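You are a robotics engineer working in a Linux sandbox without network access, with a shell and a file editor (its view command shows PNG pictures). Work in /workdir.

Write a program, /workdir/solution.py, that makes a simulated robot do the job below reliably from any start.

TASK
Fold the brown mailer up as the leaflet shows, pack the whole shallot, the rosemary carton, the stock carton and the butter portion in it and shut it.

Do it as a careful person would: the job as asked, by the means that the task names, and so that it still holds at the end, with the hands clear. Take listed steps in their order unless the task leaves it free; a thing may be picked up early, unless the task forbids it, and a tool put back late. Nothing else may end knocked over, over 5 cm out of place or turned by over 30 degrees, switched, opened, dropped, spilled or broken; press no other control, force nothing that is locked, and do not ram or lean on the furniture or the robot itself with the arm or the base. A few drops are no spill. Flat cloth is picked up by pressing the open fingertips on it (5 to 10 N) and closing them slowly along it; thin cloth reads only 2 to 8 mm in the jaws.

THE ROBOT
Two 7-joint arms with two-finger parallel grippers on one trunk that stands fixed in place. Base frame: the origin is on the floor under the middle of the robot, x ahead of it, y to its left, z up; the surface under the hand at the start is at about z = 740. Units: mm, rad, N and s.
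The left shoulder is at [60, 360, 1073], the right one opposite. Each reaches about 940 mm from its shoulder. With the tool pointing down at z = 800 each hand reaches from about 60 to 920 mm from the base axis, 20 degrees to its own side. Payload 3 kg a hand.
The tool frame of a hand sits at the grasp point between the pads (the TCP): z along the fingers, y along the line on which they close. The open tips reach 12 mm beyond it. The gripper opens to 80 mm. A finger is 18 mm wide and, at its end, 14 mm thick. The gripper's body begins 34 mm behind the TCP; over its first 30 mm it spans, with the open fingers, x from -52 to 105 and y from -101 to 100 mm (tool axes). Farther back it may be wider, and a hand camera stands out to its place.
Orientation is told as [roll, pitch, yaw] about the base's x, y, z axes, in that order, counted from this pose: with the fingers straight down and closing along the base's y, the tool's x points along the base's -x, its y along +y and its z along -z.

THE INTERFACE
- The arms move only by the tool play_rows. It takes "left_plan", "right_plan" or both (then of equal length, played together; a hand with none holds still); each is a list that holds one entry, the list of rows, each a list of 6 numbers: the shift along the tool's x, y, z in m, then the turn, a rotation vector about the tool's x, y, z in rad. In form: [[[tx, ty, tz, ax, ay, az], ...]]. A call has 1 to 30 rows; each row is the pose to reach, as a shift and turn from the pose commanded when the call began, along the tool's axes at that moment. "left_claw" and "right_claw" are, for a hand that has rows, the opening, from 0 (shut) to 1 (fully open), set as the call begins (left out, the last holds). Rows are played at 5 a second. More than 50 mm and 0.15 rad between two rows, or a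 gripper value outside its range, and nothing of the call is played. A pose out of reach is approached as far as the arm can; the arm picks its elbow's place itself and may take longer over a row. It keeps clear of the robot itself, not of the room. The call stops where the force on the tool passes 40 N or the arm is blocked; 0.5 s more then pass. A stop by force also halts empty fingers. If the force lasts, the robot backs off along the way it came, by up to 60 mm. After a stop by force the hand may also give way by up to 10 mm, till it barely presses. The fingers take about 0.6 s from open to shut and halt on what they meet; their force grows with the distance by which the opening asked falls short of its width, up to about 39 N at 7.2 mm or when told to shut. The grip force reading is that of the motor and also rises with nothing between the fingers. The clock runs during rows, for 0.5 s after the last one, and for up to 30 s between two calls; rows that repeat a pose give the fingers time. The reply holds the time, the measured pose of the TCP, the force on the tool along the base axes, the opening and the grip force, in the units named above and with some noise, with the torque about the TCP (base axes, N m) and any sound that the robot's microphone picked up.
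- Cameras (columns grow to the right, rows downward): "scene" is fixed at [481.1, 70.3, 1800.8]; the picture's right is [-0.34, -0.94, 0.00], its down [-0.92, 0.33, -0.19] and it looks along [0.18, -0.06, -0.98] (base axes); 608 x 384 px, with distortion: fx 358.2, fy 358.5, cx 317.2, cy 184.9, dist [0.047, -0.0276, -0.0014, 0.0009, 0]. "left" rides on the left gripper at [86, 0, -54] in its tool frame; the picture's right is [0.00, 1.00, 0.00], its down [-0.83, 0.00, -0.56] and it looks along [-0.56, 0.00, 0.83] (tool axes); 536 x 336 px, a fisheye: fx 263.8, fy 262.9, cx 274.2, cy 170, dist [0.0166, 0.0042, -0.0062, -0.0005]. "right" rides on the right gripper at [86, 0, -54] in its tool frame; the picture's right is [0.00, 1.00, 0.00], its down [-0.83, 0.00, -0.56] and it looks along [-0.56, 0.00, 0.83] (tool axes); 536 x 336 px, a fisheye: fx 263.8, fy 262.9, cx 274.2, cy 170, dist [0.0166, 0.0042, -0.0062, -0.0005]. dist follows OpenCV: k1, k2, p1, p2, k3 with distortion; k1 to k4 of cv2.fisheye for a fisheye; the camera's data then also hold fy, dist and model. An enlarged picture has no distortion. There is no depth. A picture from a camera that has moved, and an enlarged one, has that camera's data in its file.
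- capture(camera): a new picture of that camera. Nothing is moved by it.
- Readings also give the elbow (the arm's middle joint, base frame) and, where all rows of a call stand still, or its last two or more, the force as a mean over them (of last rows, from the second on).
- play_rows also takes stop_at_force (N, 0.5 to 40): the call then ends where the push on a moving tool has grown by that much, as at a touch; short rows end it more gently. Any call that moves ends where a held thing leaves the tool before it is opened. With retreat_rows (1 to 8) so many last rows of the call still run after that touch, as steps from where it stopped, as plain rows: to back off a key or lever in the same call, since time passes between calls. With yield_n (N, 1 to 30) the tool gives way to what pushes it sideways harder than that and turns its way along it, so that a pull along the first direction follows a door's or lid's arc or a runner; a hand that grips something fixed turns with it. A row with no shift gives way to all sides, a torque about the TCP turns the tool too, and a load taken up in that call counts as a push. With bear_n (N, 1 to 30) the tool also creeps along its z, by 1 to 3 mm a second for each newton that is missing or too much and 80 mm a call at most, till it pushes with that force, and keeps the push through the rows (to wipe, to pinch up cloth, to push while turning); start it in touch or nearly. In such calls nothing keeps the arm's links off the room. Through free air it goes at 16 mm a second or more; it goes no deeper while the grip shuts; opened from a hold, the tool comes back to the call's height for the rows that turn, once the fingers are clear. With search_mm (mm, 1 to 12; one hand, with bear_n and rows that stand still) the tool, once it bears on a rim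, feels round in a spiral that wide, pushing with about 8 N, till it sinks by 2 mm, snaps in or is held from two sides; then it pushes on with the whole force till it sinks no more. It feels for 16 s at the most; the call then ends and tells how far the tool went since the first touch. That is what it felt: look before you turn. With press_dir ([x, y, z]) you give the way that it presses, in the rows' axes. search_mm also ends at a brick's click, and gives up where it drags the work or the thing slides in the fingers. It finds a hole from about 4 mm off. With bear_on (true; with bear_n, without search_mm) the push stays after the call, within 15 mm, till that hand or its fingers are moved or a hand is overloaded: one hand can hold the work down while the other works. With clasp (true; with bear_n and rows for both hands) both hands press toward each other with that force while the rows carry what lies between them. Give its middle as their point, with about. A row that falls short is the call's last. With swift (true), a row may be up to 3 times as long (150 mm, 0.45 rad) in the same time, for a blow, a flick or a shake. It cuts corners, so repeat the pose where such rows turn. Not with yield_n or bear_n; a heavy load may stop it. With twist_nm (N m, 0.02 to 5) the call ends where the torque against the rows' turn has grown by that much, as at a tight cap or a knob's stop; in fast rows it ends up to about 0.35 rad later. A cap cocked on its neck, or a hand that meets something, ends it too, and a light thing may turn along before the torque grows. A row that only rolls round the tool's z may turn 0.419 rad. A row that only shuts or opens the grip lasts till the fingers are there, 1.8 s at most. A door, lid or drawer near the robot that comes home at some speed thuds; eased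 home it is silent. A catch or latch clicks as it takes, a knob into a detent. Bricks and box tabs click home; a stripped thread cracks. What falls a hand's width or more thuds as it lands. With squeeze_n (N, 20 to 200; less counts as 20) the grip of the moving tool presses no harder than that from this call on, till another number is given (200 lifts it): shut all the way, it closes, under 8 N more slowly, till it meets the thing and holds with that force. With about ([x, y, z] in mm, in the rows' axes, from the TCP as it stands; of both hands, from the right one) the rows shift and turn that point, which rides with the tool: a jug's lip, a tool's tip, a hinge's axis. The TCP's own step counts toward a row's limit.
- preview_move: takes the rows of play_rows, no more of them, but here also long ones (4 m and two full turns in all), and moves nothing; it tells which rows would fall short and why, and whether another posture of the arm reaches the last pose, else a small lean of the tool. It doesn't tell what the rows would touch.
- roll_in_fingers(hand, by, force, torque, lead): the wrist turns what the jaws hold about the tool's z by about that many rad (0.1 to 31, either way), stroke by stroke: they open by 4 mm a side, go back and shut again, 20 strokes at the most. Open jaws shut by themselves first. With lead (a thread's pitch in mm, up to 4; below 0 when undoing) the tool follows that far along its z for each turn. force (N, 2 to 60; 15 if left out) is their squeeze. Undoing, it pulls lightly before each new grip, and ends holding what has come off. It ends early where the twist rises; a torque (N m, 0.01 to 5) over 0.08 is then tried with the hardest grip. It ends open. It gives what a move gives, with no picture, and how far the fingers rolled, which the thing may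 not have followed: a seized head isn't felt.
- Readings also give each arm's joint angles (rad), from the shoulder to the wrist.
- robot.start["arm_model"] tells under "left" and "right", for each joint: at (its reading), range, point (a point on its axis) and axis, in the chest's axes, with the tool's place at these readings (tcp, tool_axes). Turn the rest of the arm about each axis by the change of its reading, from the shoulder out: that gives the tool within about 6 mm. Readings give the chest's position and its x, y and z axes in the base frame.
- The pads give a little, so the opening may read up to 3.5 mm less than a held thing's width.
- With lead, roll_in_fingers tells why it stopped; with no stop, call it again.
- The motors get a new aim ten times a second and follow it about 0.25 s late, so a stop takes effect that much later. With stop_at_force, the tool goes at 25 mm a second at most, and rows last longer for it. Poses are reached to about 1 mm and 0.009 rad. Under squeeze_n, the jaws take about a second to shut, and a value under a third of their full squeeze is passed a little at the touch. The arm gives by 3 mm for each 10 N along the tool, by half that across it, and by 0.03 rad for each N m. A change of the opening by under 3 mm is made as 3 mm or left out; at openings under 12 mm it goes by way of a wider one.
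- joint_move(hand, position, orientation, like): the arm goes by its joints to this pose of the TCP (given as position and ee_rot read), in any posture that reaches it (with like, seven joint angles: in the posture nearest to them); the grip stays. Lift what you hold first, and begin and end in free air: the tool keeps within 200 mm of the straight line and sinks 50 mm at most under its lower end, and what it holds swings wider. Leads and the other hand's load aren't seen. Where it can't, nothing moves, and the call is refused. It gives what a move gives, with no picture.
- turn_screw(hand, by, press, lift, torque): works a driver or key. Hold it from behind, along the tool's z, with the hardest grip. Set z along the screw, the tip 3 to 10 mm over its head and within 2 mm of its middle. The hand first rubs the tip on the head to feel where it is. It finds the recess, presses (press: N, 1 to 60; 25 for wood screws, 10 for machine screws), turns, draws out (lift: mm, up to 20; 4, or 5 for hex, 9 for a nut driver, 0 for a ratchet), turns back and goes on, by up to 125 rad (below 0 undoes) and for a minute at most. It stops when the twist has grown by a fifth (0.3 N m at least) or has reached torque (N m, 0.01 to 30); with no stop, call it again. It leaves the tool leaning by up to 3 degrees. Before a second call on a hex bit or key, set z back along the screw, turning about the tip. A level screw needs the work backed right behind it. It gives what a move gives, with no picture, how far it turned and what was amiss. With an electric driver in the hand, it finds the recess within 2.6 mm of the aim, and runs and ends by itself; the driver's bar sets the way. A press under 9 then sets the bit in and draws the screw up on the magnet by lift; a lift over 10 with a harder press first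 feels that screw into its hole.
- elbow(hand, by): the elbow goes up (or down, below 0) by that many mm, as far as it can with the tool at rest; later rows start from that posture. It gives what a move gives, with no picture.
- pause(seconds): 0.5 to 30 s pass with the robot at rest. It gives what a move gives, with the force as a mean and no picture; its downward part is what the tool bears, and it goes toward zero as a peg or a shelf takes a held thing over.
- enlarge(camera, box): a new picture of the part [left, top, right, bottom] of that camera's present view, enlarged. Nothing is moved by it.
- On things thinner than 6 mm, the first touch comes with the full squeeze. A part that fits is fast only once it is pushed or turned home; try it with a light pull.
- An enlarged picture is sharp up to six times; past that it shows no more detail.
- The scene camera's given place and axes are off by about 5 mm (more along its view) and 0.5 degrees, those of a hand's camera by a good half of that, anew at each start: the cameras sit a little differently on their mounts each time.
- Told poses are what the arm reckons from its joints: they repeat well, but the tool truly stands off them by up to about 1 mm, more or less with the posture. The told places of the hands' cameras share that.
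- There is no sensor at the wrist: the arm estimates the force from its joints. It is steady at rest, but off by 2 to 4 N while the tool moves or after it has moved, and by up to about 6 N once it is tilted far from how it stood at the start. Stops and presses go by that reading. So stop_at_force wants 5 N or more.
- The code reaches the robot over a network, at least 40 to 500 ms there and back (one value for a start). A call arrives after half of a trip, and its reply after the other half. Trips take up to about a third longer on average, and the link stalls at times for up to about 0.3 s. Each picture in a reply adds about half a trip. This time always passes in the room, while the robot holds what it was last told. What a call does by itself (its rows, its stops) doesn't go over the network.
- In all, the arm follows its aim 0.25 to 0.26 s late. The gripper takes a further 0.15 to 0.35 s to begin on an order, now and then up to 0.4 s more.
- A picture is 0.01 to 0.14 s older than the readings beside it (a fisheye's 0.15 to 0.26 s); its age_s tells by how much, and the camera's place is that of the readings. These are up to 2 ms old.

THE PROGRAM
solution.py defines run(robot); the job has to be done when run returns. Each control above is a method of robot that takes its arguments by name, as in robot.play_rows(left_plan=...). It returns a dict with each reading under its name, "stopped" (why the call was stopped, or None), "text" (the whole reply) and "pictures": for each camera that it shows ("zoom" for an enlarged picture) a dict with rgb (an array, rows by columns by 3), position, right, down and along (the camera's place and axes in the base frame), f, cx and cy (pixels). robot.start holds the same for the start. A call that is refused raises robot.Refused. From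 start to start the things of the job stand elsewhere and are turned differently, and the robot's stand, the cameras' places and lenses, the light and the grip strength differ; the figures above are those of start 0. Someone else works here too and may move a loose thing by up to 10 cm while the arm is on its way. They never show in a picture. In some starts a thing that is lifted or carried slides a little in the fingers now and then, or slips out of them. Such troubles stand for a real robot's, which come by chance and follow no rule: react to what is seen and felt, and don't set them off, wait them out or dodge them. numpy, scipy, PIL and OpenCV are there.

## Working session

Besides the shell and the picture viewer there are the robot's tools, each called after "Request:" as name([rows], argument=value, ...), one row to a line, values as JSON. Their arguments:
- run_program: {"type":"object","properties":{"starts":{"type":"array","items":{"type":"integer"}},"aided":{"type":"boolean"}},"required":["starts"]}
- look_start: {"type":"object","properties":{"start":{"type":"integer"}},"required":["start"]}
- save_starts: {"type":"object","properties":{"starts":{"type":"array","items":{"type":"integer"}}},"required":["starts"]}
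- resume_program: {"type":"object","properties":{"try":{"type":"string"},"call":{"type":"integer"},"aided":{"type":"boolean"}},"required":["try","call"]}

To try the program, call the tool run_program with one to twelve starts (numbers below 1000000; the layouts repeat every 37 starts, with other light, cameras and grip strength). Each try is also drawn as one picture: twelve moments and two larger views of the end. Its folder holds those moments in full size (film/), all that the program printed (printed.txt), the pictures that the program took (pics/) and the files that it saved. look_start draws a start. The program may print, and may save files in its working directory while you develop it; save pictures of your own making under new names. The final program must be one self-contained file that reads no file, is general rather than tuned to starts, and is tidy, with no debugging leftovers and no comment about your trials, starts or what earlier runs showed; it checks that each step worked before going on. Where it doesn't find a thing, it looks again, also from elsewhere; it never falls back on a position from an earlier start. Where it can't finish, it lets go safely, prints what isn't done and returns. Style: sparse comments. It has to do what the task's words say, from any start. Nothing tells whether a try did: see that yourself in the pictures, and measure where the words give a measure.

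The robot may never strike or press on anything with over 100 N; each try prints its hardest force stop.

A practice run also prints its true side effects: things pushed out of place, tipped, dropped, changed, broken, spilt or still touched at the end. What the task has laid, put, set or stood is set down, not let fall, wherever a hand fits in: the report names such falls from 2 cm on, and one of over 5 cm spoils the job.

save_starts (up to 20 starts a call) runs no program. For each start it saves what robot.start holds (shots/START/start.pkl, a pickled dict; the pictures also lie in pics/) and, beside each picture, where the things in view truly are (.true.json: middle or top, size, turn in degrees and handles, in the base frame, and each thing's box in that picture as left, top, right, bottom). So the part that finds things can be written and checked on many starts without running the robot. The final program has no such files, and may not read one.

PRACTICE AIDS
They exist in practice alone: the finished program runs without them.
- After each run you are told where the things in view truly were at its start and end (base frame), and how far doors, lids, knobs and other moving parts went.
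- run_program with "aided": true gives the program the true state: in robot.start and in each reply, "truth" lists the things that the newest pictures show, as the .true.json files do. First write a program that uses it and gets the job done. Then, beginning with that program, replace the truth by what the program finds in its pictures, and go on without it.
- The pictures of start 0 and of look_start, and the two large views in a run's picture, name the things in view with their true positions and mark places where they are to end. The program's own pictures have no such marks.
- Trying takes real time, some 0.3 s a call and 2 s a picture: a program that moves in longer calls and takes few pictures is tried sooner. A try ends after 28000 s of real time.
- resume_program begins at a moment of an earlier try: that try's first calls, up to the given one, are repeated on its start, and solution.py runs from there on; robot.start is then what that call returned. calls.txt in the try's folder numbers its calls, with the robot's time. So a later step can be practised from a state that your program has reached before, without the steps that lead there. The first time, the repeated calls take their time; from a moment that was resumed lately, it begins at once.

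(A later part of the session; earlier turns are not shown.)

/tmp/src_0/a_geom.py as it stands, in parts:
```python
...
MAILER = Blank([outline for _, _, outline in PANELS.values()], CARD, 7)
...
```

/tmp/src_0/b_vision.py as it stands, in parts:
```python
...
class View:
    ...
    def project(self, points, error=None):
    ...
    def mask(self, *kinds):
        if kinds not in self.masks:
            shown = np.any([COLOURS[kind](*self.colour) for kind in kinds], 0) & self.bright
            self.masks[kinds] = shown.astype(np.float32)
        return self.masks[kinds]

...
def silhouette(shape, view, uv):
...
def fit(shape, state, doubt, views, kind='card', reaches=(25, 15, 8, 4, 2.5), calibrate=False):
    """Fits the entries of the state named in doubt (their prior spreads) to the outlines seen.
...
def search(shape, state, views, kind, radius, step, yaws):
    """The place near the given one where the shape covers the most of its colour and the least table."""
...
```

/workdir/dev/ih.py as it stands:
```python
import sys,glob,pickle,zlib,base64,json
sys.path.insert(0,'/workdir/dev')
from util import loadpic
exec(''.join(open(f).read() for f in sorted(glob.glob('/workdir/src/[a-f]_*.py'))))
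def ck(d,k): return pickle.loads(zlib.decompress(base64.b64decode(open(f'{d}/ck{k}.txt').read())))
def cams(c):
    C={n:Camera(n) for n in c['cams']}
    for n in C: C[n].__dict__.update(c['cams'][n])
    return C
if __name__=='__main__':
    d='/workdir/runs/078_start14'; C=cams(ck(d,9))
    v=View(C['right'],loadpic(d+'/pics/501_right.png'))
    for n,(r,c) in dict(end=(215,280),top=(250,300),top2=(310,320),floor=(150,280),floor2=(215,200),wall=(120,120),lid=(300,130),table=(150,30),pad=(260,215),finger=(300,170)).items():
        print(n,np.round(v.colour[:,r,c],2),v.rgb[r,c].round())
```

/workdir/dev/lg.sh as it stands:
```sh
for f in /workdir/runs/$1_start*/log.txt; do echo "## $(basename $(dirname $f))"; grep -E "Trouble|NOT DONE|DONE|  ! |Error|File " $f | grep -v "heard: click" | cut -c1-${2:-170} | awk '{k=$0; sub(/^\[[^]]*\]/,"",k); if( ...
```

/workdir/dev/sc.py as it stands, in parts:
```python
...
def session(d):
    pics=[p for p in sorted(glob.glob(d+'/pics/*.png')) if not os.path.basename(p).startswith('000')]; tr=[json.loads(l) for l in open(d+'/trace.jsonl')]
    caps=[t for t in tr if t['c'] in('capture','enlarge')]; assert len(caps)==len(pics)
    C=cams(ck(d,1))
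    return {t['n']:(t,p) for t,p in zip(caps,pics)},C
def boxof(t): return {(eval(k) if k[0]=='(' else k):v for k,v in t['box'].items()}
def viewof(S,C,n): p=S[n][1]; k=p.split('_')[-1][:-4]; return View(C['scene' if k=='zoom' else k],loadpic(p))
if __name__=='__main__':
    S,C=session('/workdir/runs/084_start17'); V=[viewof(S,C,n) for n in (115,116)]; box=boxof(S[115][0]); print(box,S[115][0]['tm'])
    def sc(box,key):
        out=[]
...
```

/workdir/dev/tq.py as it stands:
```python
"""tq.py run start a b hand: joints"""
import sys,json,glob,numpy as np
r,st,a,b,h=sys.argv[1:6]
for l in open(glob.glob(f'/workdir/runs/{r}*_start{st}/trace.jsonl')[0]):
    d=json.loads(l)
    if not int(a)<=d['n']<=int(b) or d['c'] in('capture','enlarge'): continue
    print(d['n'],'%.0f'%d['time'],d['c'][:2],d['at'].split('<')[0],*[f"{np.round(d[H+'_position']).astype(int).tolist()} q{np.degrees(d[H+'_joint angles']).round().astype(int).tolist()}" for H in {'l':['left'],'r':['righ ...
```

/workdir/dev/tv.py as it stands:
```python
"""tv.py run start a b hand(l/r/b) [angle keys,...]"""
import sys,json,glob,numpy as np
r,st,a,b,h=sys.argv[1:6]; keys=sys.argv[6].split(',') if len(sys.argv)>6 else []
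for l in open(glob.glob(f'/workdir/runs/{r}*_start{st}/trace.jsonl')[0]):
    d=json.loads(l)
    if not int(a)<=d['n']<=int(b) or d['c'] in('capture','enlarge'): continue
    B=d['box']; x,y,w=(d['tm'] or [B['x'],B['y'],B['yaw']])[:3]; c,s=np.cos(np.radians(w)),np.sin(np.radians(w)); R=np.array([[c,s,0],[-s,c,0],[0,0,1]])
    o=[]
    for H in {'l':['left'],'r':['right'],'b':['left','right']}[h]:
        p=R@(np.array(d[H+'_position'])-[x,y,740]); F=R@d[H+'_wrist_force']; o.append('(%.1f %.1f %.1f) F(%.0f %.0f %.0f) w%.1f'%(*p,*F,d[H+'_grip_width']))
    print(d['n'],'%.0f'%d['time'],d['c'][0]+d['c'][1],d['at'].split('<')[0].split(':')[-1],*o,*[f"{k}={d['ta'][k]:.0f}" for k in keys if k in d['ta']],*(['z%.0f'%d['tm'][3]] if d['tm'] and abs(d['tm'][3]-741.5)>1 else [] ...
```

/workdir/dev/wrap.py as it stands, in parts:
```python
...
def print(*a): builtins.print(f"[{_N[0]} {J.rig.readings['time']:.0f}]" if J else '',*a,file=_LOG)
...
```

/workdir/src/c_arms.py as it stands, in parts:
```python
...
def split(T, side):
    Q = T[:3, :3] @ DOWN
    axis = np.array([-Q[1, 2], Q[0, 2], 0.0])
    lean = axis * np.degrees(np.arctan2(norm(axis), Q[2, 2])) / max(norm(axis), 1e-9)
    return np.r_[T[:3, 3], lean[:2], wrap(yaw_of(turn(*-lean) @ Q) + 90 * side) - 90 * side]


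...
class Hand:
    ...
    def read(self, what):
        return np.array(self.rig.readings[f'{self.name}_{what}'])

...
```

Request:
run_program(starts=[15,4,25,27,28,29], aided=true)

```text
start 15: the program ran to its end; ended at 326 s after 141 calls; force stops 0; side effects: none; picture: runs/086_start15/film.png
truly, at the start (base frame, mm): brown mailer middle [464.0, -96.0, 741.0], turned -69.0 degrees; whole shallot middle [567.0, 116.0, 755.0], turned -127.0 degrees; brown mailer inside top [467.0, -94.0, 743.0], turned -69.0 degrees; rosemary carton middle [612.0, 239.0, 751.0], turned 83.0 degrees; stock carton middle [393.0, -488.0, 751.0], turned -103.0 degrees; butter portion middle [626.0, -385.0, 751.0], turned -23.0 degrees; brown mailer right wall top middle [527.0, -258.0, 741.0], turned to 0.0 degrees (shut 90.0, open 0.0); brown mailer right inner wall middle [540.0, -290.0, 741.0], turned to 0.0 degrees (shut 90.0, open 0.0); brown mailer right front ear middle [421.0, -258.0, 741.0], turned to -0.0 degrees (shut 90.0, open 0.0); brown mailer right outer wall middle [515.0, -226.0, 741.0], turned to 0.0 degrees (shut 90.0, open 0.0); brown mailer left outer wall middle [413.0, 35.0, 741.0], turned to 0.0 degrees (shut 90.0, open 0.0); brown mailer left wall top middle [400.0, 67.0, 741.0], turned to 0.0 degrees (shut 90.0, open 0.0); brown mailer left inner wall middle [387.0, 99.0, 741.0], turned to 0.0 degrees (shut 90.0, open 0.0); brown mailer left back ear middle [507.0, 67.0, 741.0], turned to 0.0 degrees (shut 90.0, open 0.0); brown mailer right back ear middle [606.0, -186.0, 741.0], turned to 0.0 degrees (shut 90.0, open 0.0); brown mailer left front ear middle [322.0, -5.0, 741.0], turned to -0.0 degrees (shut 90.0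, open 0.0)
truly, at the end (base frame, mm): brown mailer middle [478.0, 123.0, 741.0], turned 180.0 degrees; whole shallot middle [496.0, 340.0, 755.0], turned 178.0 degrees; brown mailer inside top [478.0, 119.0, 743.0], turned 180.0 degrees; rosemary carton middle [607.0, 352.0, 751.0], turned 0.0 degrees; stock carton middle [393.0, -488.0, 751.0], turned -103.0 degrees; butter portion middle [619.0, -400.0, 751.0], turned 0.0 degrees; brown mailer front wall middle [478.0, 200.0, 772.0], turned to 74.4 degrees (shut 90.0, open 0.0); brown mailer right front ear middle [342.0, 201.0, 771.0], turned to 0.0 degrees (shut 90.0, open 0.0); brown mailer left front ear middle [614.0, 199.0, 771.0], turned to 0.0 degrees (shut 90.0, open 0.0); brown mailer right outer wall middle [338.0, 124.0, 742.0], turned to 0.2 degrees (shut 90.0, open 0.0); brown mailer back wall middle [477.0, 40.0, 770.0], turned to 63.4 degrees (shut 90.0, open 0.0); decaf pod middle [432.0, 420.0, 762.0], turned 60.0 degrees; brown mailer right wall top middle [303.0, 124.0, 742.0], turned to -0.0 degrees (shut 90.0, open 0.0); brown mailer lid middle [477.0, -5.0, 858.0], turned to -0.4 degrees (shut 90.0, open 0.0); brown mailer left outer wall middle [618.0, 122.0, 742.0], turned to 0.1 degrees (shut 90.0, open 0.0); brown mailer right back ear middle [341.0, 41.0, 769.0], turned to 0.0 degrees (shut 90.0, open 0.0)
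truly, parts that move: brown mailer right wall top turns from 90 (shut) to 0 (open) degrees: 0 at the start, 0 to 0 on the way, -0 at the end; brown mailer right inner wall turns from 90 (shut) to 0 (open) degrees: 0 at the start, 0 to 0 on the way, -0 at the end; brown mailer right front ear turns from 90 (shut) to 0 (open) degrees: -0 at the start, -0 to -0 on the way, 0 at the end; brown mailer right outer wall turns from 90 (shut) to 0 (open) degrees: 0 at the start, -0.8 to 0.3 on the way, 0.2 at the end; brown mailer left outer wall turns from 90 (shut) to 0 (open) degrees: 0 at the start, 0 to 0.3 on the way, 0.1 at the end; brown mailer left wall top turns from 90 (shut) to 0 (open) degrees: 0 at the start, 0 to 0 on the way, -0 at the end; brown mailer left inner wall turns from 90 (shut) to 0 (open) degrees: 0 at the start, 0 to 0 on the way, -0 at the end; brown mailer left back ear turns from 90 (shut) to 0 (open) degrees: 0 at the start, 0 to 0.1 on the way, 0.1 at the end

start 4: the program ran to its end; ended at 416 s after 213 calls; force stops 6, the hardest at 59 N; side effects: none; picture: runs/086_start4/film.png
truly, at the start (base frame, mm): brown mailer middle [421.0, -80.0, 742.0], turned -77.0 degrees; whole shallot middle [297.0, 252.0, 755.0], turned 99.0 degrees; brown mailer inside top [425.0, -79.0, 743.0], turned -77.0 degrees; rosemary carton middle [579.0, 259.0, 751.0], turned 64.0 degrees; stock carton middle [351.0, -477.0, 751.0], turned 61.0 degrees; butter portion middle [484.0, -396.0, 751.0], turned 87.0 degrees; brown mailer left back ear middle [488.0, 75.0, 742.0], turned to -0.0 degrees (shut 90.0, open 0.0); brown mailer left outer wall middle [390.0, 56.0, 742.0], turned to 0.0 degrees (shut 90.0, open 0.0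); brown mailer left wall top middle [382.0, 90.0, 742.0], turned to -0.0 degrees (shut 90.0, open 0.0); brown mailer left lid wing middle [591.0, 82.0, 742.0], turned to 0.0 degrees (shut 90.0, open 0.0); brown mailer left inner wall middle [374.0, 124.0, 742.0], turned to -0.0 degrees (shut 90.0, open 0.0); brown mailer right inner wall middle [468.0, -284.0, 742.0], turned to -0.0 degrees (shut 90.0, open 0.0); brown mailer back wall middle [519.0, -58.0, 742.0], turned to 0.0 degrees (shut 90.0, open 0.0); brown mailer right wall top middle [460.0, -251.0, 742.0], turned to -0.0 degrees (shut 90.0, open 0.0); brown mailer right outer wall middle [452.0, -217.0, 742.0], turned to 0.0 degrees (shut 90.0, open 0.0); brown mailer right front ear middle [355.0, -235.0, 742.0], turned to -0.0 degrees (shut 90.0, open 0.0)
truly, at the end (base frame, mm): brown mailer middle [462.0, 81.0, 741.0], turned -177.0 degrees; whole shallot middle [620.0, 366.0, 755.0], turned -177.0 degrees; brown mailer inside top [462.0, 77.0, 743.0], turned -177.0 degrees; rosemary carton middle [498.0, 380.0, 751.0], turned 0.0 degrees; stock carton middle [393.0, -412.0, 751.0], turned 0.0 degrees; butter portion middle [484.0, -396.0, 751.0], turned 87.0 degrees; brown mailer tuck flap middle [469.0, -80.0, 947.0], turned to 0.0 degrees (shut 90.0, open 0.0); decaf pod middle [382.0, 420.0, 762.0], turned 60.0 degrees; brown mailer front wall middle [458.0, 166.0, 768.0], turned to 58.9 degrees (shut 90.0, open 0.0); brown mailer left front ear middle [594.0, 172.0, 767.0], turned to -0.0 degrees (shut 90.0, open 0.0); brown mailer lid middle [467.0, -41.0, 861.0], turned to -0.6 degrees (shut 90.0, open 0.0); dark roast pod middle [300.0, 420.0, 762.0], turned -40.0 degrees; dark roast pod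 middle [382.0, 500.0, 762.0], turned 10.0 degrees; brown mailer right front ear middle [322.0, 159.0, 767.0], turned to -0.0 degrees (shut 90.0, open 0.0); brown mailer right lid wing middle [347.0, -47.0, 862.0], turned to 0.1 degrees (shut 90.0, open 0.0); green tower tier middle [520.0, 515.0, 752.0], turned -93.0 degrees
truly, parts that move: brown mailer left back ear turns from 90 (shut) to 0 (open) degrees: -0 at the start, -0 to 0.5 on the way, 0.1 at the end; brown mailer left outer wall turns from 90 (shut) to 0 (open) degrees: 0 at the start, 0 to 0.8 on the way, 0.1 at the end; brown mailer left wall top turns from 90 (shut) to 0 (open) degrees: -0 at the start, -0.1 to -0 on the way, -0.1 at the end; brown mailer left lid wing turns from 90 (shut) to 0 (open) degrees: 0 at the start, 0 to 0.4 on the way, 0.3 at the end; brown mailer left inner wall turns from 90 (shut) to 0 (open) degrees: -0 at the start, -0 to -0 on the way, -0 at the end; brown mailer right inner wall turns from 90 (shut) to 0 (open) degrees: -0 at the start, -0 to 0.8 on the way, 0.8 at the end; brown mailer back wall turns from 90 (shut) to 0 (open) degrees: 0 at the start, 0 to 136.7 on the way, 66.2 at the end; brown mailer right wall top turns from 90 (shut) to 0 (open) degrees: -0 at the start, -0 to 1.3 on the way, 1.1 at the end

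start 25: the program ran to its end; ended at 316 s after 135 calls; force stops 0; side effects: none; picture: runs/086_start25/film.png
truly, at the start (base frame, mm): brown mailer middle [544.0, -101.0, 741.0], turned -63.0 degrees; whole shallot middle [574.0, 166.0, 755.0], turned 127.0 degrees; brown mailer inside top [548.0, -99.0, 743.0], turned -63.0 degrees; rosemary carton middle [451.0, 316.0, 751.0], turned 110.0 degrees; stock carton middle [779.0, -409.0, 751.0], turned -48.0 degrees; butter portion middle [804.0, -287.0, 751.0], turned 70.0 degrees; brown mailer left inner wall middle [448.0, 85.0, 741.0], turned to 0.0 degrees (shut 90.0, open 0.0); brown mailer left back ear middle [570.0, 66.0, 741.0], turned to 0.0 degrees (shut 90.0, open 0.0); brown mailer left wall top middle [464.0, 55.0, 741.0], turned to 0.0 degrees (shut 90.0, open 0.0); brown mailer left outer wall middle [480.0, 24.0, 741.0], turned to 0.0 degrees (shut 90.0, open 0.0); brown mailer right front ear middle [519.0, -267.0, 741.0], turned to -0.0 degrees (shut 90.0, open 0.0); brown mailer left lid wing middle [668.0, 99.0, 741.0], turned to 0.0 degrees (shut 90.0, open 0.0); brown mailer front wall middle [455.0, -147.0, 741.0], turned to 0.0 degrees (shut 90.0, open 0.0); brown mailer right outer wall middle [609.0, -225.0, 741.0], turned to 0.0 degrees (shut 90.0, open 0.0); brown mailer left front ear middle [394.0, -26.0, 741.0], turned to -0.0 degrees (shut 90.0, open 0.0); brown mailer right wall top middle [625.0, -256.0, 741.0], turned to 0.0 degrees (shut 90.0, open 0.0)
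truly, at the end (base frame, mm): brown mailer middle [482.0, 120.0, 742.0], turned 180.0 degrees; whole shallot middle [592.0, 364.0, 755.0], turned -179.0 degrees; brown mailer inside top [482.0, 116.0, 743.0], turned 180.0 degrees; rosemary carton middle [704.0, 376.0, 751.0], turned 180.0 degrees; stock carton middle [779.0, -409.0, 751.0], turned -48.0 degrees; butter portion middle [669.0, -388.0, 751.0], turned 0.0 degrees; brown mailer front wall middle [482.0, 197.0, 772.0], turned to 74.5 degrees (shut 90.0, open 0.0); brown mailer right front ear middle [346.0, 197.0, 771.0], turned to 0.0 degrees (shut 90.0, open 0.0); brown mailer left front ear middle [618.0, 197.0, 771.0], turned to 0.0 degrees (shut 90.0, open 0.0); brown mailer right outer wall middle [342.0, 120.0, 741.0], turned to -0.2 degrees (shut 90.0, open 0.0); brown mailer back wall middle [482.0, 36.0, 769.0], turned to 61.7 degrees (shut 90.0, open 0.0); brown mailer right wall top middle [307.0, 120.0, 741.0], turned to -0.0 degrees (shut 90.0, open 0.0); brown mailer lid middle [482.0, -11.0, 856.0], turned to -0.3 degrees (shut 90.0, open 0.0); brown mailer left outer wall middle [622.0, 120.0, 742.0], turned to 0.1 degrees (shut 90.0, open 0.0); brown mailer right back ear middle [346.0, 37.0, 768.0], turned to 0.4 degrees (shut 90.0, open 0.0); brown mailer right inner wall middle [273.0, 120.0, 741.0], turned to -0.0 degrees (shut 90.0, open 0.0)
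truly, parts that move: brown mailer left inner wall turns from 90 (shut) to 0 (open) degrees: 0 at the start, 0 to 0 on the way, -0 at the end; brown mailer left back ear turns from 90 (shut) to 0 (open) degrees: 0 at the start, 0 to 0.1 on the way, 0.1 at the end; brown mailer left wall top turns from 90 (shut) to 0 (open) degrees: 0 at the start, 0 to 0 on the way, -0 at the end; brown mailer left outer wall turns from 90 (shut) to 0 (open) degrees: 0 at the start, 0 to 0.4 on the way, 0.1 at the end; brown mailer right front ear turns from 90 (shut) to 0 (open) degrees: -0 at the start, -0 to -0 on the way, 0 at the end; brown mailer left lid wing turns from 90 (shut) to 0 (open) degrees: 0 at the start, 0 to 0.1 on the way, 0.1 at the end; brown mailer front wall turns from 90 (shut) to 0 (open) degrees: 0 at the start, 0 to 126.3 on the way, 74.5 at the end; brown mailer right outer wall turns from 90 (shut) to 0 (open) degrees: 0 at the start, -0.3 to 0.1 on the way, -0.2 at the end

start 27: the program ran to its end; ended at 489 s after 202 calls; force stops 0; side effects: none; picture: runs/086_start27/film.png
truly, at the start (base frame, mm): brown mailer middle [537.0, -21.0, 741.0], turned -101.0 degrees; whole shallot middle [718.0, 158.0, 755.0], turned -140.0 degrees; brown mailer inside top [541.0, -22.0, 743.0], turned -101.0 degrees; rosemary carton middle [445.0, 303.0, 751.0], turned -95.0 degrees; stock carton middle [566.0, -346.0, 751.0], turned 30.0 degrees; butter portion middle [390.0, -274.0, 751.0], turned 157.0 degrees; brown mailer right back ear middle [607.0, -174.0, 741.0], turned to 0.0 degrees (shut 90.0, open 0.0); brown mailer right inner wall middle [496.0, -226.0, 741.0], turned to 0.0 degrees (shut 90.0, open 0.0); brown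 mailer right wall top middle [502.0, -193.0, 741.0], turned to 0.0 degrees (shut 90.0, open 0.0); brown mailer right outer wall middle [509.0, -158.0, 741.0], turned to 0.0 degrees (shut 90.0, open 0.0); brown mailer left inner wall middle [579.0, 184.0, 741.0], turned to 0.0 degrees (shut 90.0, open 0.0); brown mailer left wall top middle [572.0, 150.0, 741.0], turned to 0.0 degrees (shut 90.0, open 0.0); brown mailer right lid wing middle [711.0, -179.0, 741.0], turned to 0.0 degrees (shut 90.0, open 0.0); brown mailer left outer wall middle [565.0, 116.0, 741.0], turned to 0.0 degrees (shut 90.0, open 0.0); brown mailer left front ear middle [467.0, 132.0, 741.0], turned to -0.0 degrees (shut 90.0, open 0.0); brown mailer left back ear middle [661.0, 93.0, 741.0], turned to 0.0 degrees (shut 90.0, open 0.0)
truly, at the end (base frame, mm): brown mailer middle [476.0, 121.0, 741.0], turned 179.0 degrees; whole shallot middle [570.0, 363.0, 755.0], turned -179.0 degrees; brown mailer inside top [476.0, 117.0, 743.0], turned 179.0 degrees; rosemary carton middle [464.0, 376.0, 751.0], turned -180.0 degrees; stock carton middle [500.0, -364.0, 751.0], turned 0.0 degrees; butter portion middle [392.0, -376.0, 751.0], turned -180.0 degrees; brown mailer front wall middle [478.0, 198.0, 772.0], turned to 74.3 degrees (shut 90.0, open 0.0); brown mailer right front ear middle [342.0, 200.0, 771.0], turned to 0.0 degrees (shut 90.0, open 0.0); brown mailer left front ear middle [614.0, 195.0, 771.0], turned to 0.0 degrees (shut 90.0, open 0.0); brown mailer right outer wall middle [336.0, 123.0, 742.0], turned to 0.1 degrees (shut 90.0, open 0.0); brown mailer back wall middle [475.0, 38.0, 770.0], turned to 63.7 degrees (shut 90.0, open 0.0); brown mailer right wall top middle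 [301.0, 124.0, 742.0], turned to -0.0 degrees (shut 90.0, open 0.0); brown mailer lid middle [474.0, -7.0, 858.0], turned to -0.4 degrees (shut 90.0, open 0.0); brown mailer left outer wall middle [616.0, 118.0, 742.0], turned to 0.1 degrees (shut 90.0, open 0.0); brown mailer right back ear middle [339.0, 41.0, 769.0], turned to 0.1 degrees (shut 90.0, open 0.0); brown mailer right lid wing middle [353.0, -5.0, 860.0], turned to 0.2 degrees (shut 90.0, open 0.0)
truly, parts that move: brown mailer right back ear turns from 90 (shut) to 0 (open) degrees: 0 at the start, 0 to 0.2 on the way, 0.1 at the end; brown mailer right inner wall turns from 90 (shut) to 0 (open) degrees: 0 at the start, 0 to 0 on the way, -0 at the end; brown mailer right wall top turns from 90 (shut) to 0 (open) degrees: 0 at the start, 0 to 0 on the way, -0 at the end; brown mailer right outer wall turns from 90 (shut) to 0 (open) degrees: 0 at the start, -1 to 0.5 on the way, 0.1 at the end; brown mailer left inner wall turns from 90 (shut) to 0 (open) degrees: 0 at the start, 0 to 0 on the way, -0 at the end; brown mailer left wall top turns from 90 (shut) to 0 (open) degrees: 0 at the start, 0 to 0 on the way, -0 at the end; brown mailer right lid wing turns from 90 (shut) to 0 (open) degrees: 0 at the start, 0 to 0.2 on the way, 0.2 at the end; brown mailer left outer wall turns from 90 (shut) to 0 (open) degrees: 0 at the start, 0 to 0.4 on the way, 0.1 at the end

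start 28: the program ran to its end; ended at 327 s after 135 calls; force stops 0; side effects: none; picture: runs/086_start28/film.png
truly, at the start (base frame, mm): brown mailer middle [508.0, -31.0, 742.0], turned -113.0 degrees; whole shallot middle [465.0, 226.0, 755.0], turned 80.0 degrees; brown mailer inside top [512.0, -33.0, 743.0], turned -113.0 degrees; rosemary carton middle [554.0, 317.0, 751.0], turned -22.0 degrees; stock carton middle [558.0, -284.0, 751.0], turned -25.0 degrees; butter portion middle [498.0, -374.0, 751.0], turned -151.0 degrees; brown mailer left front ear middle [469.0, 133.0, 742.0], turned to -0.0 degrees (shut 90.0, open 0.0); brown mailer left wall top middle [575.0, 130.0, 742.0], turned to -0.0 degrees (shut 90.0, open 0.0); brown mailer left outer wall middle [562.0, 98.0, 742.0], turned to 0.0 degrees (shut 90.0, open 0.0); brown mailer left inner wall middle [589.0, 162.0, 742.0], turned to -0.0 degrees (shut 90.0, open 0.0); brown mailer front wall middle [416.0, 7.0, 742.0], turned to -0.0 degrees (shut 90.0, open 0.0); brown mailer left back ear middle [652.0, 57.0, 742.0], turned to -0.0 degrees (shut 90.0, open 0.0); brown mailer right back ear middle [548.0, -195.0, 742.0], turned to -0.0 degrees (shut 90.0, open 0.0); brown mailer right inner wall middle [428.0, -224.0, 742.0], turned to -0.0 degrees (shut 90.0, open 0.0); brown mailer right wall top middle [441.0, -193.0, 742.0], turned to -0.0 degrees (shut 90.0, open 0.0); brown mailer right outer wall middle [455.0, -160.0, 742.0], turned to 0.0 degrees (shut 90.0, open 0.0)
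truly, at the end (base frame, mm): brown mailer middle [477.0, 121.0, 741.0], turned 180.0 degrees; whole shallot middle [428.0, 378.0, 755.0], turned 91.0 degrees; brown mailer inside top [477.0, 117.0, 743.0], turned 180.0 degrees; rosemary carton middle [547.0, 376.0, 751.0], turned 0.0 degrees; stock carton middle [607.0, -364.0, 751.0], turned 0.0 degrees; butter portion middle [498.0, -374.0, 751.0], turned -151.0 degrees; brown mailer front wall middle [477.0, 198.0, 772.0], turned to 74.5 degrees (shut 90.0, open 0.0); brown mailer right front ear middle [341.0, 199.0, 771.0], turned to 0.0 degrees (shut 90.0, open 0.0); brown mailer left front ear middle [613.0, 198.0, 771.0], turned to 0.0 degrees (shut 90.0, open 0.0); brown mailer right outer wall middle [337.0, 122.0, 742.0], turned to 0.1 degrees (shut 90.0, open 0.0); brown mailer back wall middle [477.0, 38.0, 770.0], turned to 63.1 degrees (shut 90.0, open 0.0); brown mailer right wall top middle [302.0, 122.0, 742.0], turned to -0.0 degrees (shut 90.0, open 0.0); brown mailer lid middle [476.0, -7.0, 858.0], turned to -0.4 degrees (shut 90.0, open 0.0); brown mailer left outer wall middle [617.0, 121.0, 742.0], turned to 0.1 degrees (shut 90.0, open 0.0); brown mailer right back ear middle [340.0, 39.0, 768.0], turned to 0.1 degrees (shut 90.0, open 0.0); brown mailer right lid wing middle [356.0, -8.0, 859.0], turned to 0.2 degrees (shut 90.0, open 0.0)
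truly, parts that move: brown mailer left front ear turns from 90 (shut) to 0 (open) degrees: -0 at the start, -0 to -0 on the way, 0 at the end; brown mailer left wall top turns from 90 (shut) to 0 (open) degrees: -0 at the start, -0 to -0 on the way, -0 at the end; brown mailer left outer wall turns from 90 (shut) to 0 (open) degrees: 0 at the start, 0 to 0.3 on the way, 0.1 at the end; brown mailer left inner wall turns from 90 (shut) to 0 (open) degrees: -0 at the start, -0 to -0 on the way, -0 at the end; brown mailer front wall turns from 90 (shut) to 0 (open) degrees: -0 at the start, -0 to 126.3 on the way, 74.5 at the end; brown mailer left back ear turns from 90 (shut) to 0 (open) degrees: -0 at the start, -0 to 0.1 on the way, 0.1 at the end; brown mailer right back ear turns from 90 (shut) to 0 (open) degrees: -0 at the start, -0 to 0.2 on the way, 0.1 at the end; brown mailer right inner wall turns from 90 (shut) to 0 (open) degrees: -0 at the start, -0 to -0 on the way, -0 at the end

start 29: the program ran to its end; ended at 285 s after 127 calls; force stops 0; side effects: none; picture: runs/086_start29/film.png
truly, at the start (base frame, mm): brown mailer middle [565.0, 45.0, 742.0], turned 146.0 degrees; whole shallot middle [443.0, 341.0, 755.0], turned -61.0 degrees; brown mailer inside top [563.0, 42.0, 743.0], turned 146.0 degrees; rosemary carton middle [677.0, 371.0, 751.0], turned -120.0 degrees; stock carton middle [703.0, -375.0, 751.0], turned 165.0 degrees; butter portion middle [532.0, -355.0, 751.0], turned -60.0 degrees; brown mailer left lid wing middle [553.0, -189.0, 742.0], turned to 0.0 degrees (shut 90.0, open 0.0); brown mailer right front ear middle [507.0, 203.0, 742.0], turned to -0.0 degrees (shut 90.0, open 0.0);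 brown mailer left back ear middle [623.0, -113.0, 742.0], turned to -0.0 degrees (shut 90.0, open 0.0); brown mailer lid middle [454.0, -121.0, 742.0], turned to -0.0 degrees (shut 90.0, open 0.0); brown mailer tuck flap middle [401.0, -200.0, 742.0], turned to 0.0 degrees (shut 90.0, open 0.0); decaf pod middle [482.0, 520.0, 762.0], turned 60.0 degrees; brown mailer front wall middle [621.0, 128.0, 742.0], turned to -0.0 degrees (shut 90.0, open 0.0); brown mailer back wall middle [509.0, -39.0, 742.0], turned to 0.0 degrees (shut 90.0, open 0.0); dark roast pod middle [400.0, 520.0, 762.0], turned -40.0 degrees; brown mailer left outer wall middle [681.0, -33.0, 742.0], turned to 0.0 degrees (shut 90.0, open 0.0)
truly, at the end (base frame, mm): brown mailer middle [482.0, 121.0, 741.0], turned 180.0 degrees; whole shallot middle [460.0, 364.0, 755.0], turned 0.0 degrees; brown mailer inside top [482.0, 117.0, 743.0], turned 180.0 degrees; rosemary carton middle [670.0, 377.0, 751.0], turned 180.0 degrees; stock carton middle [703.0, -375.0, 751.0], turned 165.0 degrees; butter portion middle [513.0, -376.0, 751.0], turned 0.0 degrees; brown mailer front wall middle [483.0, 198.0, 772.0], turned to 74.7 degrees (shut 90.0, open 0.0); brown mailer right front ear middle [347.0, 199.0, 771.0], turned to 0.0 degrees (shut 90.0, open 0.0); brown mailer left front ear middle [619.0, 198.0, 771.0], turned to 0.0 degrees (shut 90.0, open 0.0); brown mailer right outer wall middle [342.0, 122.0, 742.0], turned to 0.1 degrees (shut 90.0, open 0.0); brown mailer back wall middle [482.0, 36.0, 769.0], turned to 59.9 degrees (shut 90.0, open 0.0); brown mailer right wall top middle [307.0, 122.0, 742.0], turned to -0.0 degrees (shut 90.0, open 0.0); brown mailer left outer wall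 middle [622.0, 121.0, 742.0], turned to 0.1 degrees (shut 90.0, open 0.0); brown mailer lid middle [482.0, -14.0, 854.0], turned to -1.1 degrees (shut 90.0, open 0.0); brown mailer right back ear middle [346.0, 38.0, 768.0], turned to 0.1 degrees (shut 90.0, open 0.0); brown mailer right inner wall middle [273.0, 122.0, 742.0], turned to -0.0 degrees (shut 90.0, open 0.0)
truly, parts that move: brown mailer left lid wing turns from 90 (shut) to 0 (open) degrees: 0 at the start, 0 to 0.1 on the way, 0.1 at the end; brown mailer right front ear turns from 90 (shut) to 0 (open) degrees: -0 at the start, -0 to -0 on the way, 0 at the end; brown mailer left back ear turns from 90 (shut) to 0 (open) degrees: -0 at the start, -0 to 0.2 on the way, 0.2 at the end; brown mailer lid turns from 90 (shut) to 0 (open) degrees: -0 at the start, -1.1 to 1.4 on the way, -1.1 at the end; brown mailer tuck flap turns from 90 (shut) to 0 (open) degrees: 0 at the start, -0.1 to 0 on the way, -0 at the end; brown mailer front wall turns from 90 (shut) to 0 (open) degrees: -0 at the start, -0 to 126.6 on the way, 74.7 at the end; brown mailer back wall turns from 90 (shut) to 0 (open) degrees: 0 at the start, 0 to 136.6 on the way, 59.9 at the end; brown mailer left outer wall turns from 90 (shut) to 0 (open) degrees: 0 at the start, 0 to 0.6 on the way, 0.1 at the end
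```

```bash
cd /workdir; bash dev/lg.sh 086
```

```text
## 086_start15
[141 326]    ok cpu7 real519 (480 125 -181) err(-1.8 -2.3 -0.5) front=76/74 back=63/63
## 086_start25
[135 315]    ok cpu7 real506 (483 122 180) err(-0.9 -1.7 -0.2) front=76/74 back=61/62
## 086_start27
[16 43] Trouble: missed the stock
[95 214] Trouble: the crease front stands at -0 degrees
[202 488]    ok cpu10 real726 (477 127 -181) err(-1.0 -5.7 -0.2) front=77/74 back=61/64
## 086_start28
[135 326]    ok cpu9 real488 (479 126 -181) err(-1.7 -4.7 -0.4) front=77/74 back=61/63
## 086_start29
[127 285]    ok cpu7 real468 (480 123 -180) err(2.5 -2.1 -0.2) front=77/75 back=60/60
## 086_start4
[16 34] Trouble: missed the stock
[141 305]   ! swing:1579<raise_back:1597 stops so far: 1, the hardest at 40 N / stopped in row 20 (left hand): the force on the tool passed its limit at 40 N (the reading
[141 305] Trouble: stopped in row 20 (left hand): the force on the tool passed its limit at 40 N (the readings are from after the stop); the commanded pose is now the mea
[157 327]   ! pinch:1530<raise_back:1580 stops so far: 2, the hardest at 40 N / stopped in row 2 (left hand): the force on the tool passed its limit at 40 N (the readings
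[157 327] Trouble: stopped in row 2 (left hand): the force on the tool passed its limit at 40 N (the readings are from after the stop); the commanded pose is now the meas
[175 348]   ! pinch:1531<raise_back:1580 stops so far: 3, the hardest at 40 N / stopped in row 4 (left hand): the force on the tool passed its limit at 40 N (the readings
[176 351]   ! pinch:1531<raise_back:1580 stops so far: 4, the hardest at 42 N / stopped in row 11 (left hand): the force on the tool passed its limit at 42 N (the reading
[181 358]   ! swing:1579<raise_back:1598 stops so far: 5, the hardest at 59 N / stopped in row 2 (left hand): the force on the tool passed its limit at 59 N (the readings
[183 364]   ! swing:1579<raise_back:1598 stops so far: 6, the hardest at 59 N / stopped in row 20 (left hand): the force on the tool passed its limit at 40 N (the reading
[204 400] Trouble: the mailer is not seen clearly
[213 416] NOT DONE raise the back wall
```

```bash
cd /workdir; python3 dev/tv.py 086 4 128 160 l front,back | cut -c1-110; python3 dev/tq.py 086 4 138 142 l; grep obs runs/086_start4/log.txt | tail -8 | cut -c1-150; echo; python3 dev/tv.py 086 27 72 96 b front | cut -c1-150; sed -n 3,10p runs/086_start27/log.txt; sed -n 3,10p runs/086_start4/log.txt
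```

```text
128 258 pl 1532 (24.2 -100.7 44.7) F(3 2 1) w2.5 front=54 back=-0  
129 259 pl 1583 (24.5 -99.7 45.4) F(4 0 0) w2.9 front=55 back=-0  
130 261 pl 1585 (24.3 -99.7 45.5) F(3 -1 2) w2.9 front=55 back=-0  
133 262 pl 1588 (24.5 -99.7 45.6) F(2 -0 2) w2.9 front=55  
134 265 pl 1589 (24.7 -99.6 45.6) F(3 0 4) w2.9 front=55  
135 272 pl 1579 (22.9 25.6 191.8) F(1 -4 15) w2.9 front=16 back=85 z810  
136 273 pl 1592 (24.6 15.8 191.9) F(3 -3 16) w2.9 front=16 back=85 z810  
137 276 pl 1183 (24.6 15.9 192.0) F(3 -1 15) w2.9 front=16 back=86 z810  
138 280 pl 1579 (34.4 140.1 117.4) F(2 1 6) w2.9 front=15 back=137 z789  
139 293 pa 1596 (34.7 139.9 117.6) F(2 0 4) w2.9 front=15 back=137 z790  
140 300 pl 1579 (24.7 -35.3 173.6) F(1 -1 -0) w2.9 front=32 back=64 z801  
141 305 pl 1579 (24.2 -88.6 51.6) F(1 0 1) w2.9 front=69 back=63  STOP
142 306 pa 1188 (24.8 -88.5 52.0) F(0 0 1) w2.9 front=69 back=64  
143 307 pl 1199 (24.8 -88.1 57.9) F(1 1 1) w2.9 front=66 back=64 z745  
144 309 pl 1201 (25.1 -97.7 57.9) F(1 0 -0) w22.7 front=40 back=64 z749  
145 310 pl 1202 (24.9 -121.8 123.8) F(2 2 -0) w22.7 front=38 back=66  
146 312 pl 1203 (24.6 -120.5 309.8) F(0 -1 1) w22.7 front=38  
147 314 jo 1180 (6.7 -208.5 280.2) F(1 1 1) w22.7 front=38  
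148 316 pl 1180 (6.8 -208.2 280.0) F(2 1 0) w79.9 front=38  
149 318 jo 1180 (6.7 -208.2 279.9) F(0 1 2) w79.9 front=38  
150 319 pl 1180 (6.7 -208.1 279.9) F(0 0 2) w79.9 front=38  
153 324 pl 1526 (25.0 -170.8 170.4) F(2 -1 0) w31.7 front=38 back=66  
154 325 pl 1527 (25.8 -171.0 139.9) F(0 0 -2) w31.7 front=38 back=66  
157 327 pl 1530 (24.3 -146.5 71.7) F(1 1 1) w31.7 front=38 back=66  STOP
158 328 pa 1188 (24.4 -146.7 71.7) F(0 2 -1) w31.7 front=38 back=66  
159 329 pl 1199 (24.6 -146.5 77.5) F(1 2 3) w31.7 front=38 back=66  
160 330 pl 1201 (24.6 -146.4 77.5) F(1 2 2) w39.6 front=38 back=66  
138 280 pl swing:1579 [454, -93, 857] q[52, 67, 16, 52, -41, 122, 65] 
139 293 pa raise_back:1596 [454, -93, 858] q[52, 67, 16, 52, -42, 122, 65] 
140 300 pl swing:1579 [454, 122, 914] q[5, 0, 26, 145, -1, 35, 32] 
141 305 pl swing:1579 [454, 209, 792] q[-8, 19, 29, 149, 55, 13, -35] STOP
142 306 pa withdraw:1188 [454, 209, 792] q[-8, 19, 29, 149, 55, 13, -35] 
[125 253]   obs confirm:1272<pinch:1528 sh1.00 n371 sp0.4 (481 120 -180) err(-1.5 -0.7 -0.2) front=54/54
[132 261]   obs confirm:1272<raise_back:1587 sh1.00 n311 sp0.5 (480 122 -180) err(-0.9 -1.5 -0.1) front=55/55
[152 319]   obs 1954 sh1.00 n377 sp0.4 (480 112 -179) err(-0.1 -0.4 -0.2) front=40/38 back=67
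[156 325]   obs confirm:1272<pinch:1528 sh1.00 n253 sp0.5 (481 113 -180) err(-0.9 -1.5 -0.3) front=39/38 back=66/66
[169 340]   obs 1954 sh1.00 n364 sp0.5 (480 112 -179) err(-0.3 0.1 -0.2) front=39/38 back=67
[173 346]   obs confirm:1272<pinch:1528 sh0.91 n250 sp0.5 (481 113 -180) err(-1.2 -1.4 -0.3) front=39/38 back=66
[195 379]   obs 1954 sh0.98 n301 sp0.5 (463 82 -177) err(-0.7 -0.5 -0.4) front=120/59 back=66
[204 400]   obs confirm:1272<pinch:1528 sh0.74 n306 sp0.4 (463 82 -177) err(-1.0 -0.5 -0.2) front=120/59 back=66/66

72 161 jo 1481 (-550.1 -312.3 309.9) F(0 1 1) w79.6 (47.4 7.9 185.5) F(0 1 3) w79.6 front=0  
73 162 jo 1481 (-549.9 -312.2 309.9) F(0 1 1) w79.6 (-39.0 12.7 124.8) F(-0 -1 1) w79.6 front=0  
74 164 pl 1481 (-550.0 -312.3 309.9) F(0 1 1) w79.6 (-38.5 12.8 124.8) F(-0 -1 1) w79.6 front=0  
75 165 pl 1482 (-549.9 -312.5 309.9) F(0 1 1) w79.6 (-38.9 12.9 28.6) F(0 -1 1) w79.6 front=0  
76 167 pl 1483 (-549.3 -313.7 310.0) F(0 1 1) w79.6 (-38.9 12.7 17.5) F(2 -5 16) w79.4 front=0  
77 170 jo 1484 (-293.4 -236.1 231.5) F(1 2 2) w79.6 (-39.0 12.7 17.5) F(3 -5 18) w79.4 front=0  
78 172 jo 1484 (-166.9 -197.0 191.8) F(0 2 2) w79.6 (-39.1 12.8 17.5) F(4 -5 16) w79.4 front=0  
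79 174 jo 1484 (-39.1 -158.6 122.3) F(-0 0 1) w79.6 (-39.1 12.8 17.5) F(3 -5 16) w79.4 front=0  
80 176 pl 1484 (-38.8 -158.7 122.7) F(0 1 1) w0.0 (-39.1 12.9 17.5) F(2 -5 16) w79.4 front=0  
83 179 pl 1499 (-36.5 -152.9 19.9) F(1 2 2) w0.0 (-39.2 12.9 17.5) F(2 -4 16) w79.4 front=0  
84 181 pl 1500 (-37.0 -152.9 15.2) F(0 1 2) w0.0 (-39.2 12.9 17.5) F(1 -4 16) w79.4 front=0  
85 182 pl 1502 (-37.5 -150.8 11.8) F(1 1 2) w0.0 (-39.2 13.0 17.5) F(1 -5 16) w79.4 front=0  
86 184 pl 1503 (-36.8 -144.9 12.1) F(1 -4 2) w0.0 (-39.3 12.9 17.3) F(1 -3 15) w79.6 front=0  
87 189 pl 1506 (-37.0 -128.8 51.9) F(0 1 1) w0.0 (-39.3 12.4 17.2) F(2 1 15) w79.6 front=0  
88 191 pl 1507 (-37.2 -167.0 56.8) F(0 1 1) w0.0 (-39.3 12.4 17.2) F(3 1 15) w79.6 front=0  
89 193 pl 1488 (-37.5 -156.7 16.1) F(0 2 0) w0.0 (-39.3 12.4 17.2) F(2 1 15) w79.6 front=0  
90 198 pl 1489 (-37.6 -84.7 55.9) F(-0 1 1) w0.0 (-39.3 12.3 17.2) F(2 1 14) w79.6 front=0  
91 209 pa 1490 (-37.5 -84.9 56.1) F(-0 1 2) w0.0 (-39.4 12.3 17.2) F(2 1 15) w79.6 front=0  
92 212 pl 1491 (-37.0 -146.8 122.1) F(-0 1 2) w0.0 (-39.4 12.2 17.2) F(3 1 15) w79.6 front=0  
93 214 pl 1493 (-37.5 -146.0 121.9) F(0 1 2) w0.0 (-37.8 54.6 144.8) F(0 -0 1) w79.6 front=0  
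96 216 pa 1188 (-37.5 -146.0 121.9) F(0 1 2) w0.0 (-37.8 54.7 144.4) F(0 -0 1) w79.6 front=0  
[11 12]    ok cpu6 real32 (537 -21 259) err(-0.1 -0.0 -0.1) 
[11 12] == 1 raise the front wall
[13 34]   item stock (566 -346 30) w34 sc1.00 err(0.1 0.1 -0)
[16 43] Trouble: missed the stock
[24 55]   obs clear_way:1359<raise_front:1475 sh1.00 n483 sp0.3 (538 -20 258) err(-1.0 0.6 -0.3) front=2
[26 58]   item stock (474 -311 27) w34 sc0.72 err(0.6 0.4 0)
[28 60]   item stock (473 -311 27) w34 sc1.00 err(0.1 0.3 0)
[39 83]   item butter (390 -274 157) w38 sc1.00 err(-0.3 0.2 -0)
[11 11] == 1 raise the front wall
[13 25]   item stock (351 -477 61) w34 sc1.00 err(0.0 -0.4 0)
[16 34] Trouble: missed the stock
[24 44]   obs clear_way:1359<raise_front:1475 sh1.00 n493 sp0.3 (422 -80 283) err(-0.0 0.9 -0.1) front=1
[26 48]   item stock (371 -407 63) w34 sc1.00 err(0.9 -0.5 -1)
[28 49]   item stock (370 -408 63) w34 sc1.00 err(0.4 -0.7 -1)
[39 74]   item rosemary (580 260 64) w45 sc1.00 err(0.8 1.2 -0)
[50 97]   item shallot (298 250 96) w34 sc1.00 err(1.4 -1.7 -3)
```

```bash
cd /workdir; cat > dev/sc2.py <<'E'
exec(open('/workdir/dev/sc.py').read().split("if __name__")[0])
S,C=session('/workdir/runs/086_start4'); V=[viewof(S,C,n) for n in (193,194,195)]; box=boxof(S[193][0]); print(box,S[193][0]['tm'])
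def sc(box,key,V):
    out=[]
    for a in range(0,121,6):
        rim=MAILER.rim({**box,key:a}); s=0
        for view in V:
            mm = norm(rim.mean((0, 1)) - view.told[:3, 3]) / view.picture['f']; cover = silhouette(MAILER, view, view.project(rim)) > 0
            s+=(view.mask('card')[cover].sum() - view.mask('table')[cover].sum()) * mm ** 2
        out.append(s)
    return (np.array(out)-max(out)).round().astype(int).tolist()
b=fit(MAILER,box,{'x':15,'y':15,'yaw':6},V[:2]); print(b); print(sc(b[0],'front',V[:2]))
b=search(MAILER, box, V, 'card', 140, 7, range(-60, 61, 4)); print(b)
b=fit(MAILER,b,{'x':15,'y':15,'yaw':6},V); print(b); print(sc(b[0],'front',V))
b=fit(MAILER,{**b[0],'front':60},{'x':15,'y':15,'yaw':6,'front':5,'back':5},V); print(b); print(sc(b[0],'front',V))
E
python3 dev/sc2.py | sed 's/np.float64//g' | cut -c1-300; grep -n "obs\|Trouble" runs/086_start27/log.txt | sed -n 4,9p | cut -c1-150;  python3 dev/tv.py 086 27 122 140 b front | grep -A7 " 1499" | cut -c1-150
```

```text
14:[95 214]   obs check:1277<raise_front:1494 sh0.96 n234 sp0.4 (540 -22 259) err(0.1 0.3 0.0) front=-0/0
15:[95 214] Trouble: the crease front stands at -0 degrees
16:[106 233]   obs 1954 sh1.00 n491 sp0.4 (541 -22 258) err(-0.2 1.1 -0.4) front=4
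17:[116 267]   obs confirm:1272<raise_front:1485 sh0.97 n156 sp0.9 (541 -21 259) err(0.1 0.2 0.2) front=-0/0
18:[129 305]   obs check:1277<raise_front:1494 sh0.98 n197 sp0.4 (543 -21 258) err(-0.1 -0.2 0.0) front=53/52
21:[149 348]   obs confirm:1272<pinch:1528 sh1.00 n382 sp0.7 (542 -20 259) err(-1.3 -1.4 0.2) front=53/52Traceback (most recent call last):
  File "/workdir/dev/sc2.py", line 1, in <module>
    exec(open('/workdir/dev/sc.py').read().split("if __name__")[0])
    ~~~~^^^^^^^^^^^^^^^^^^^^^^^^^^^^^^^^^^^^^^^^^^^^^^^^^^^^^^^^^^^
  File "<string>", line 1
    exec(open('/workdir/dev/ih.py').read().split("
                                                 ^
SyntaxError: unterminated string literal (detected at line 1)
```

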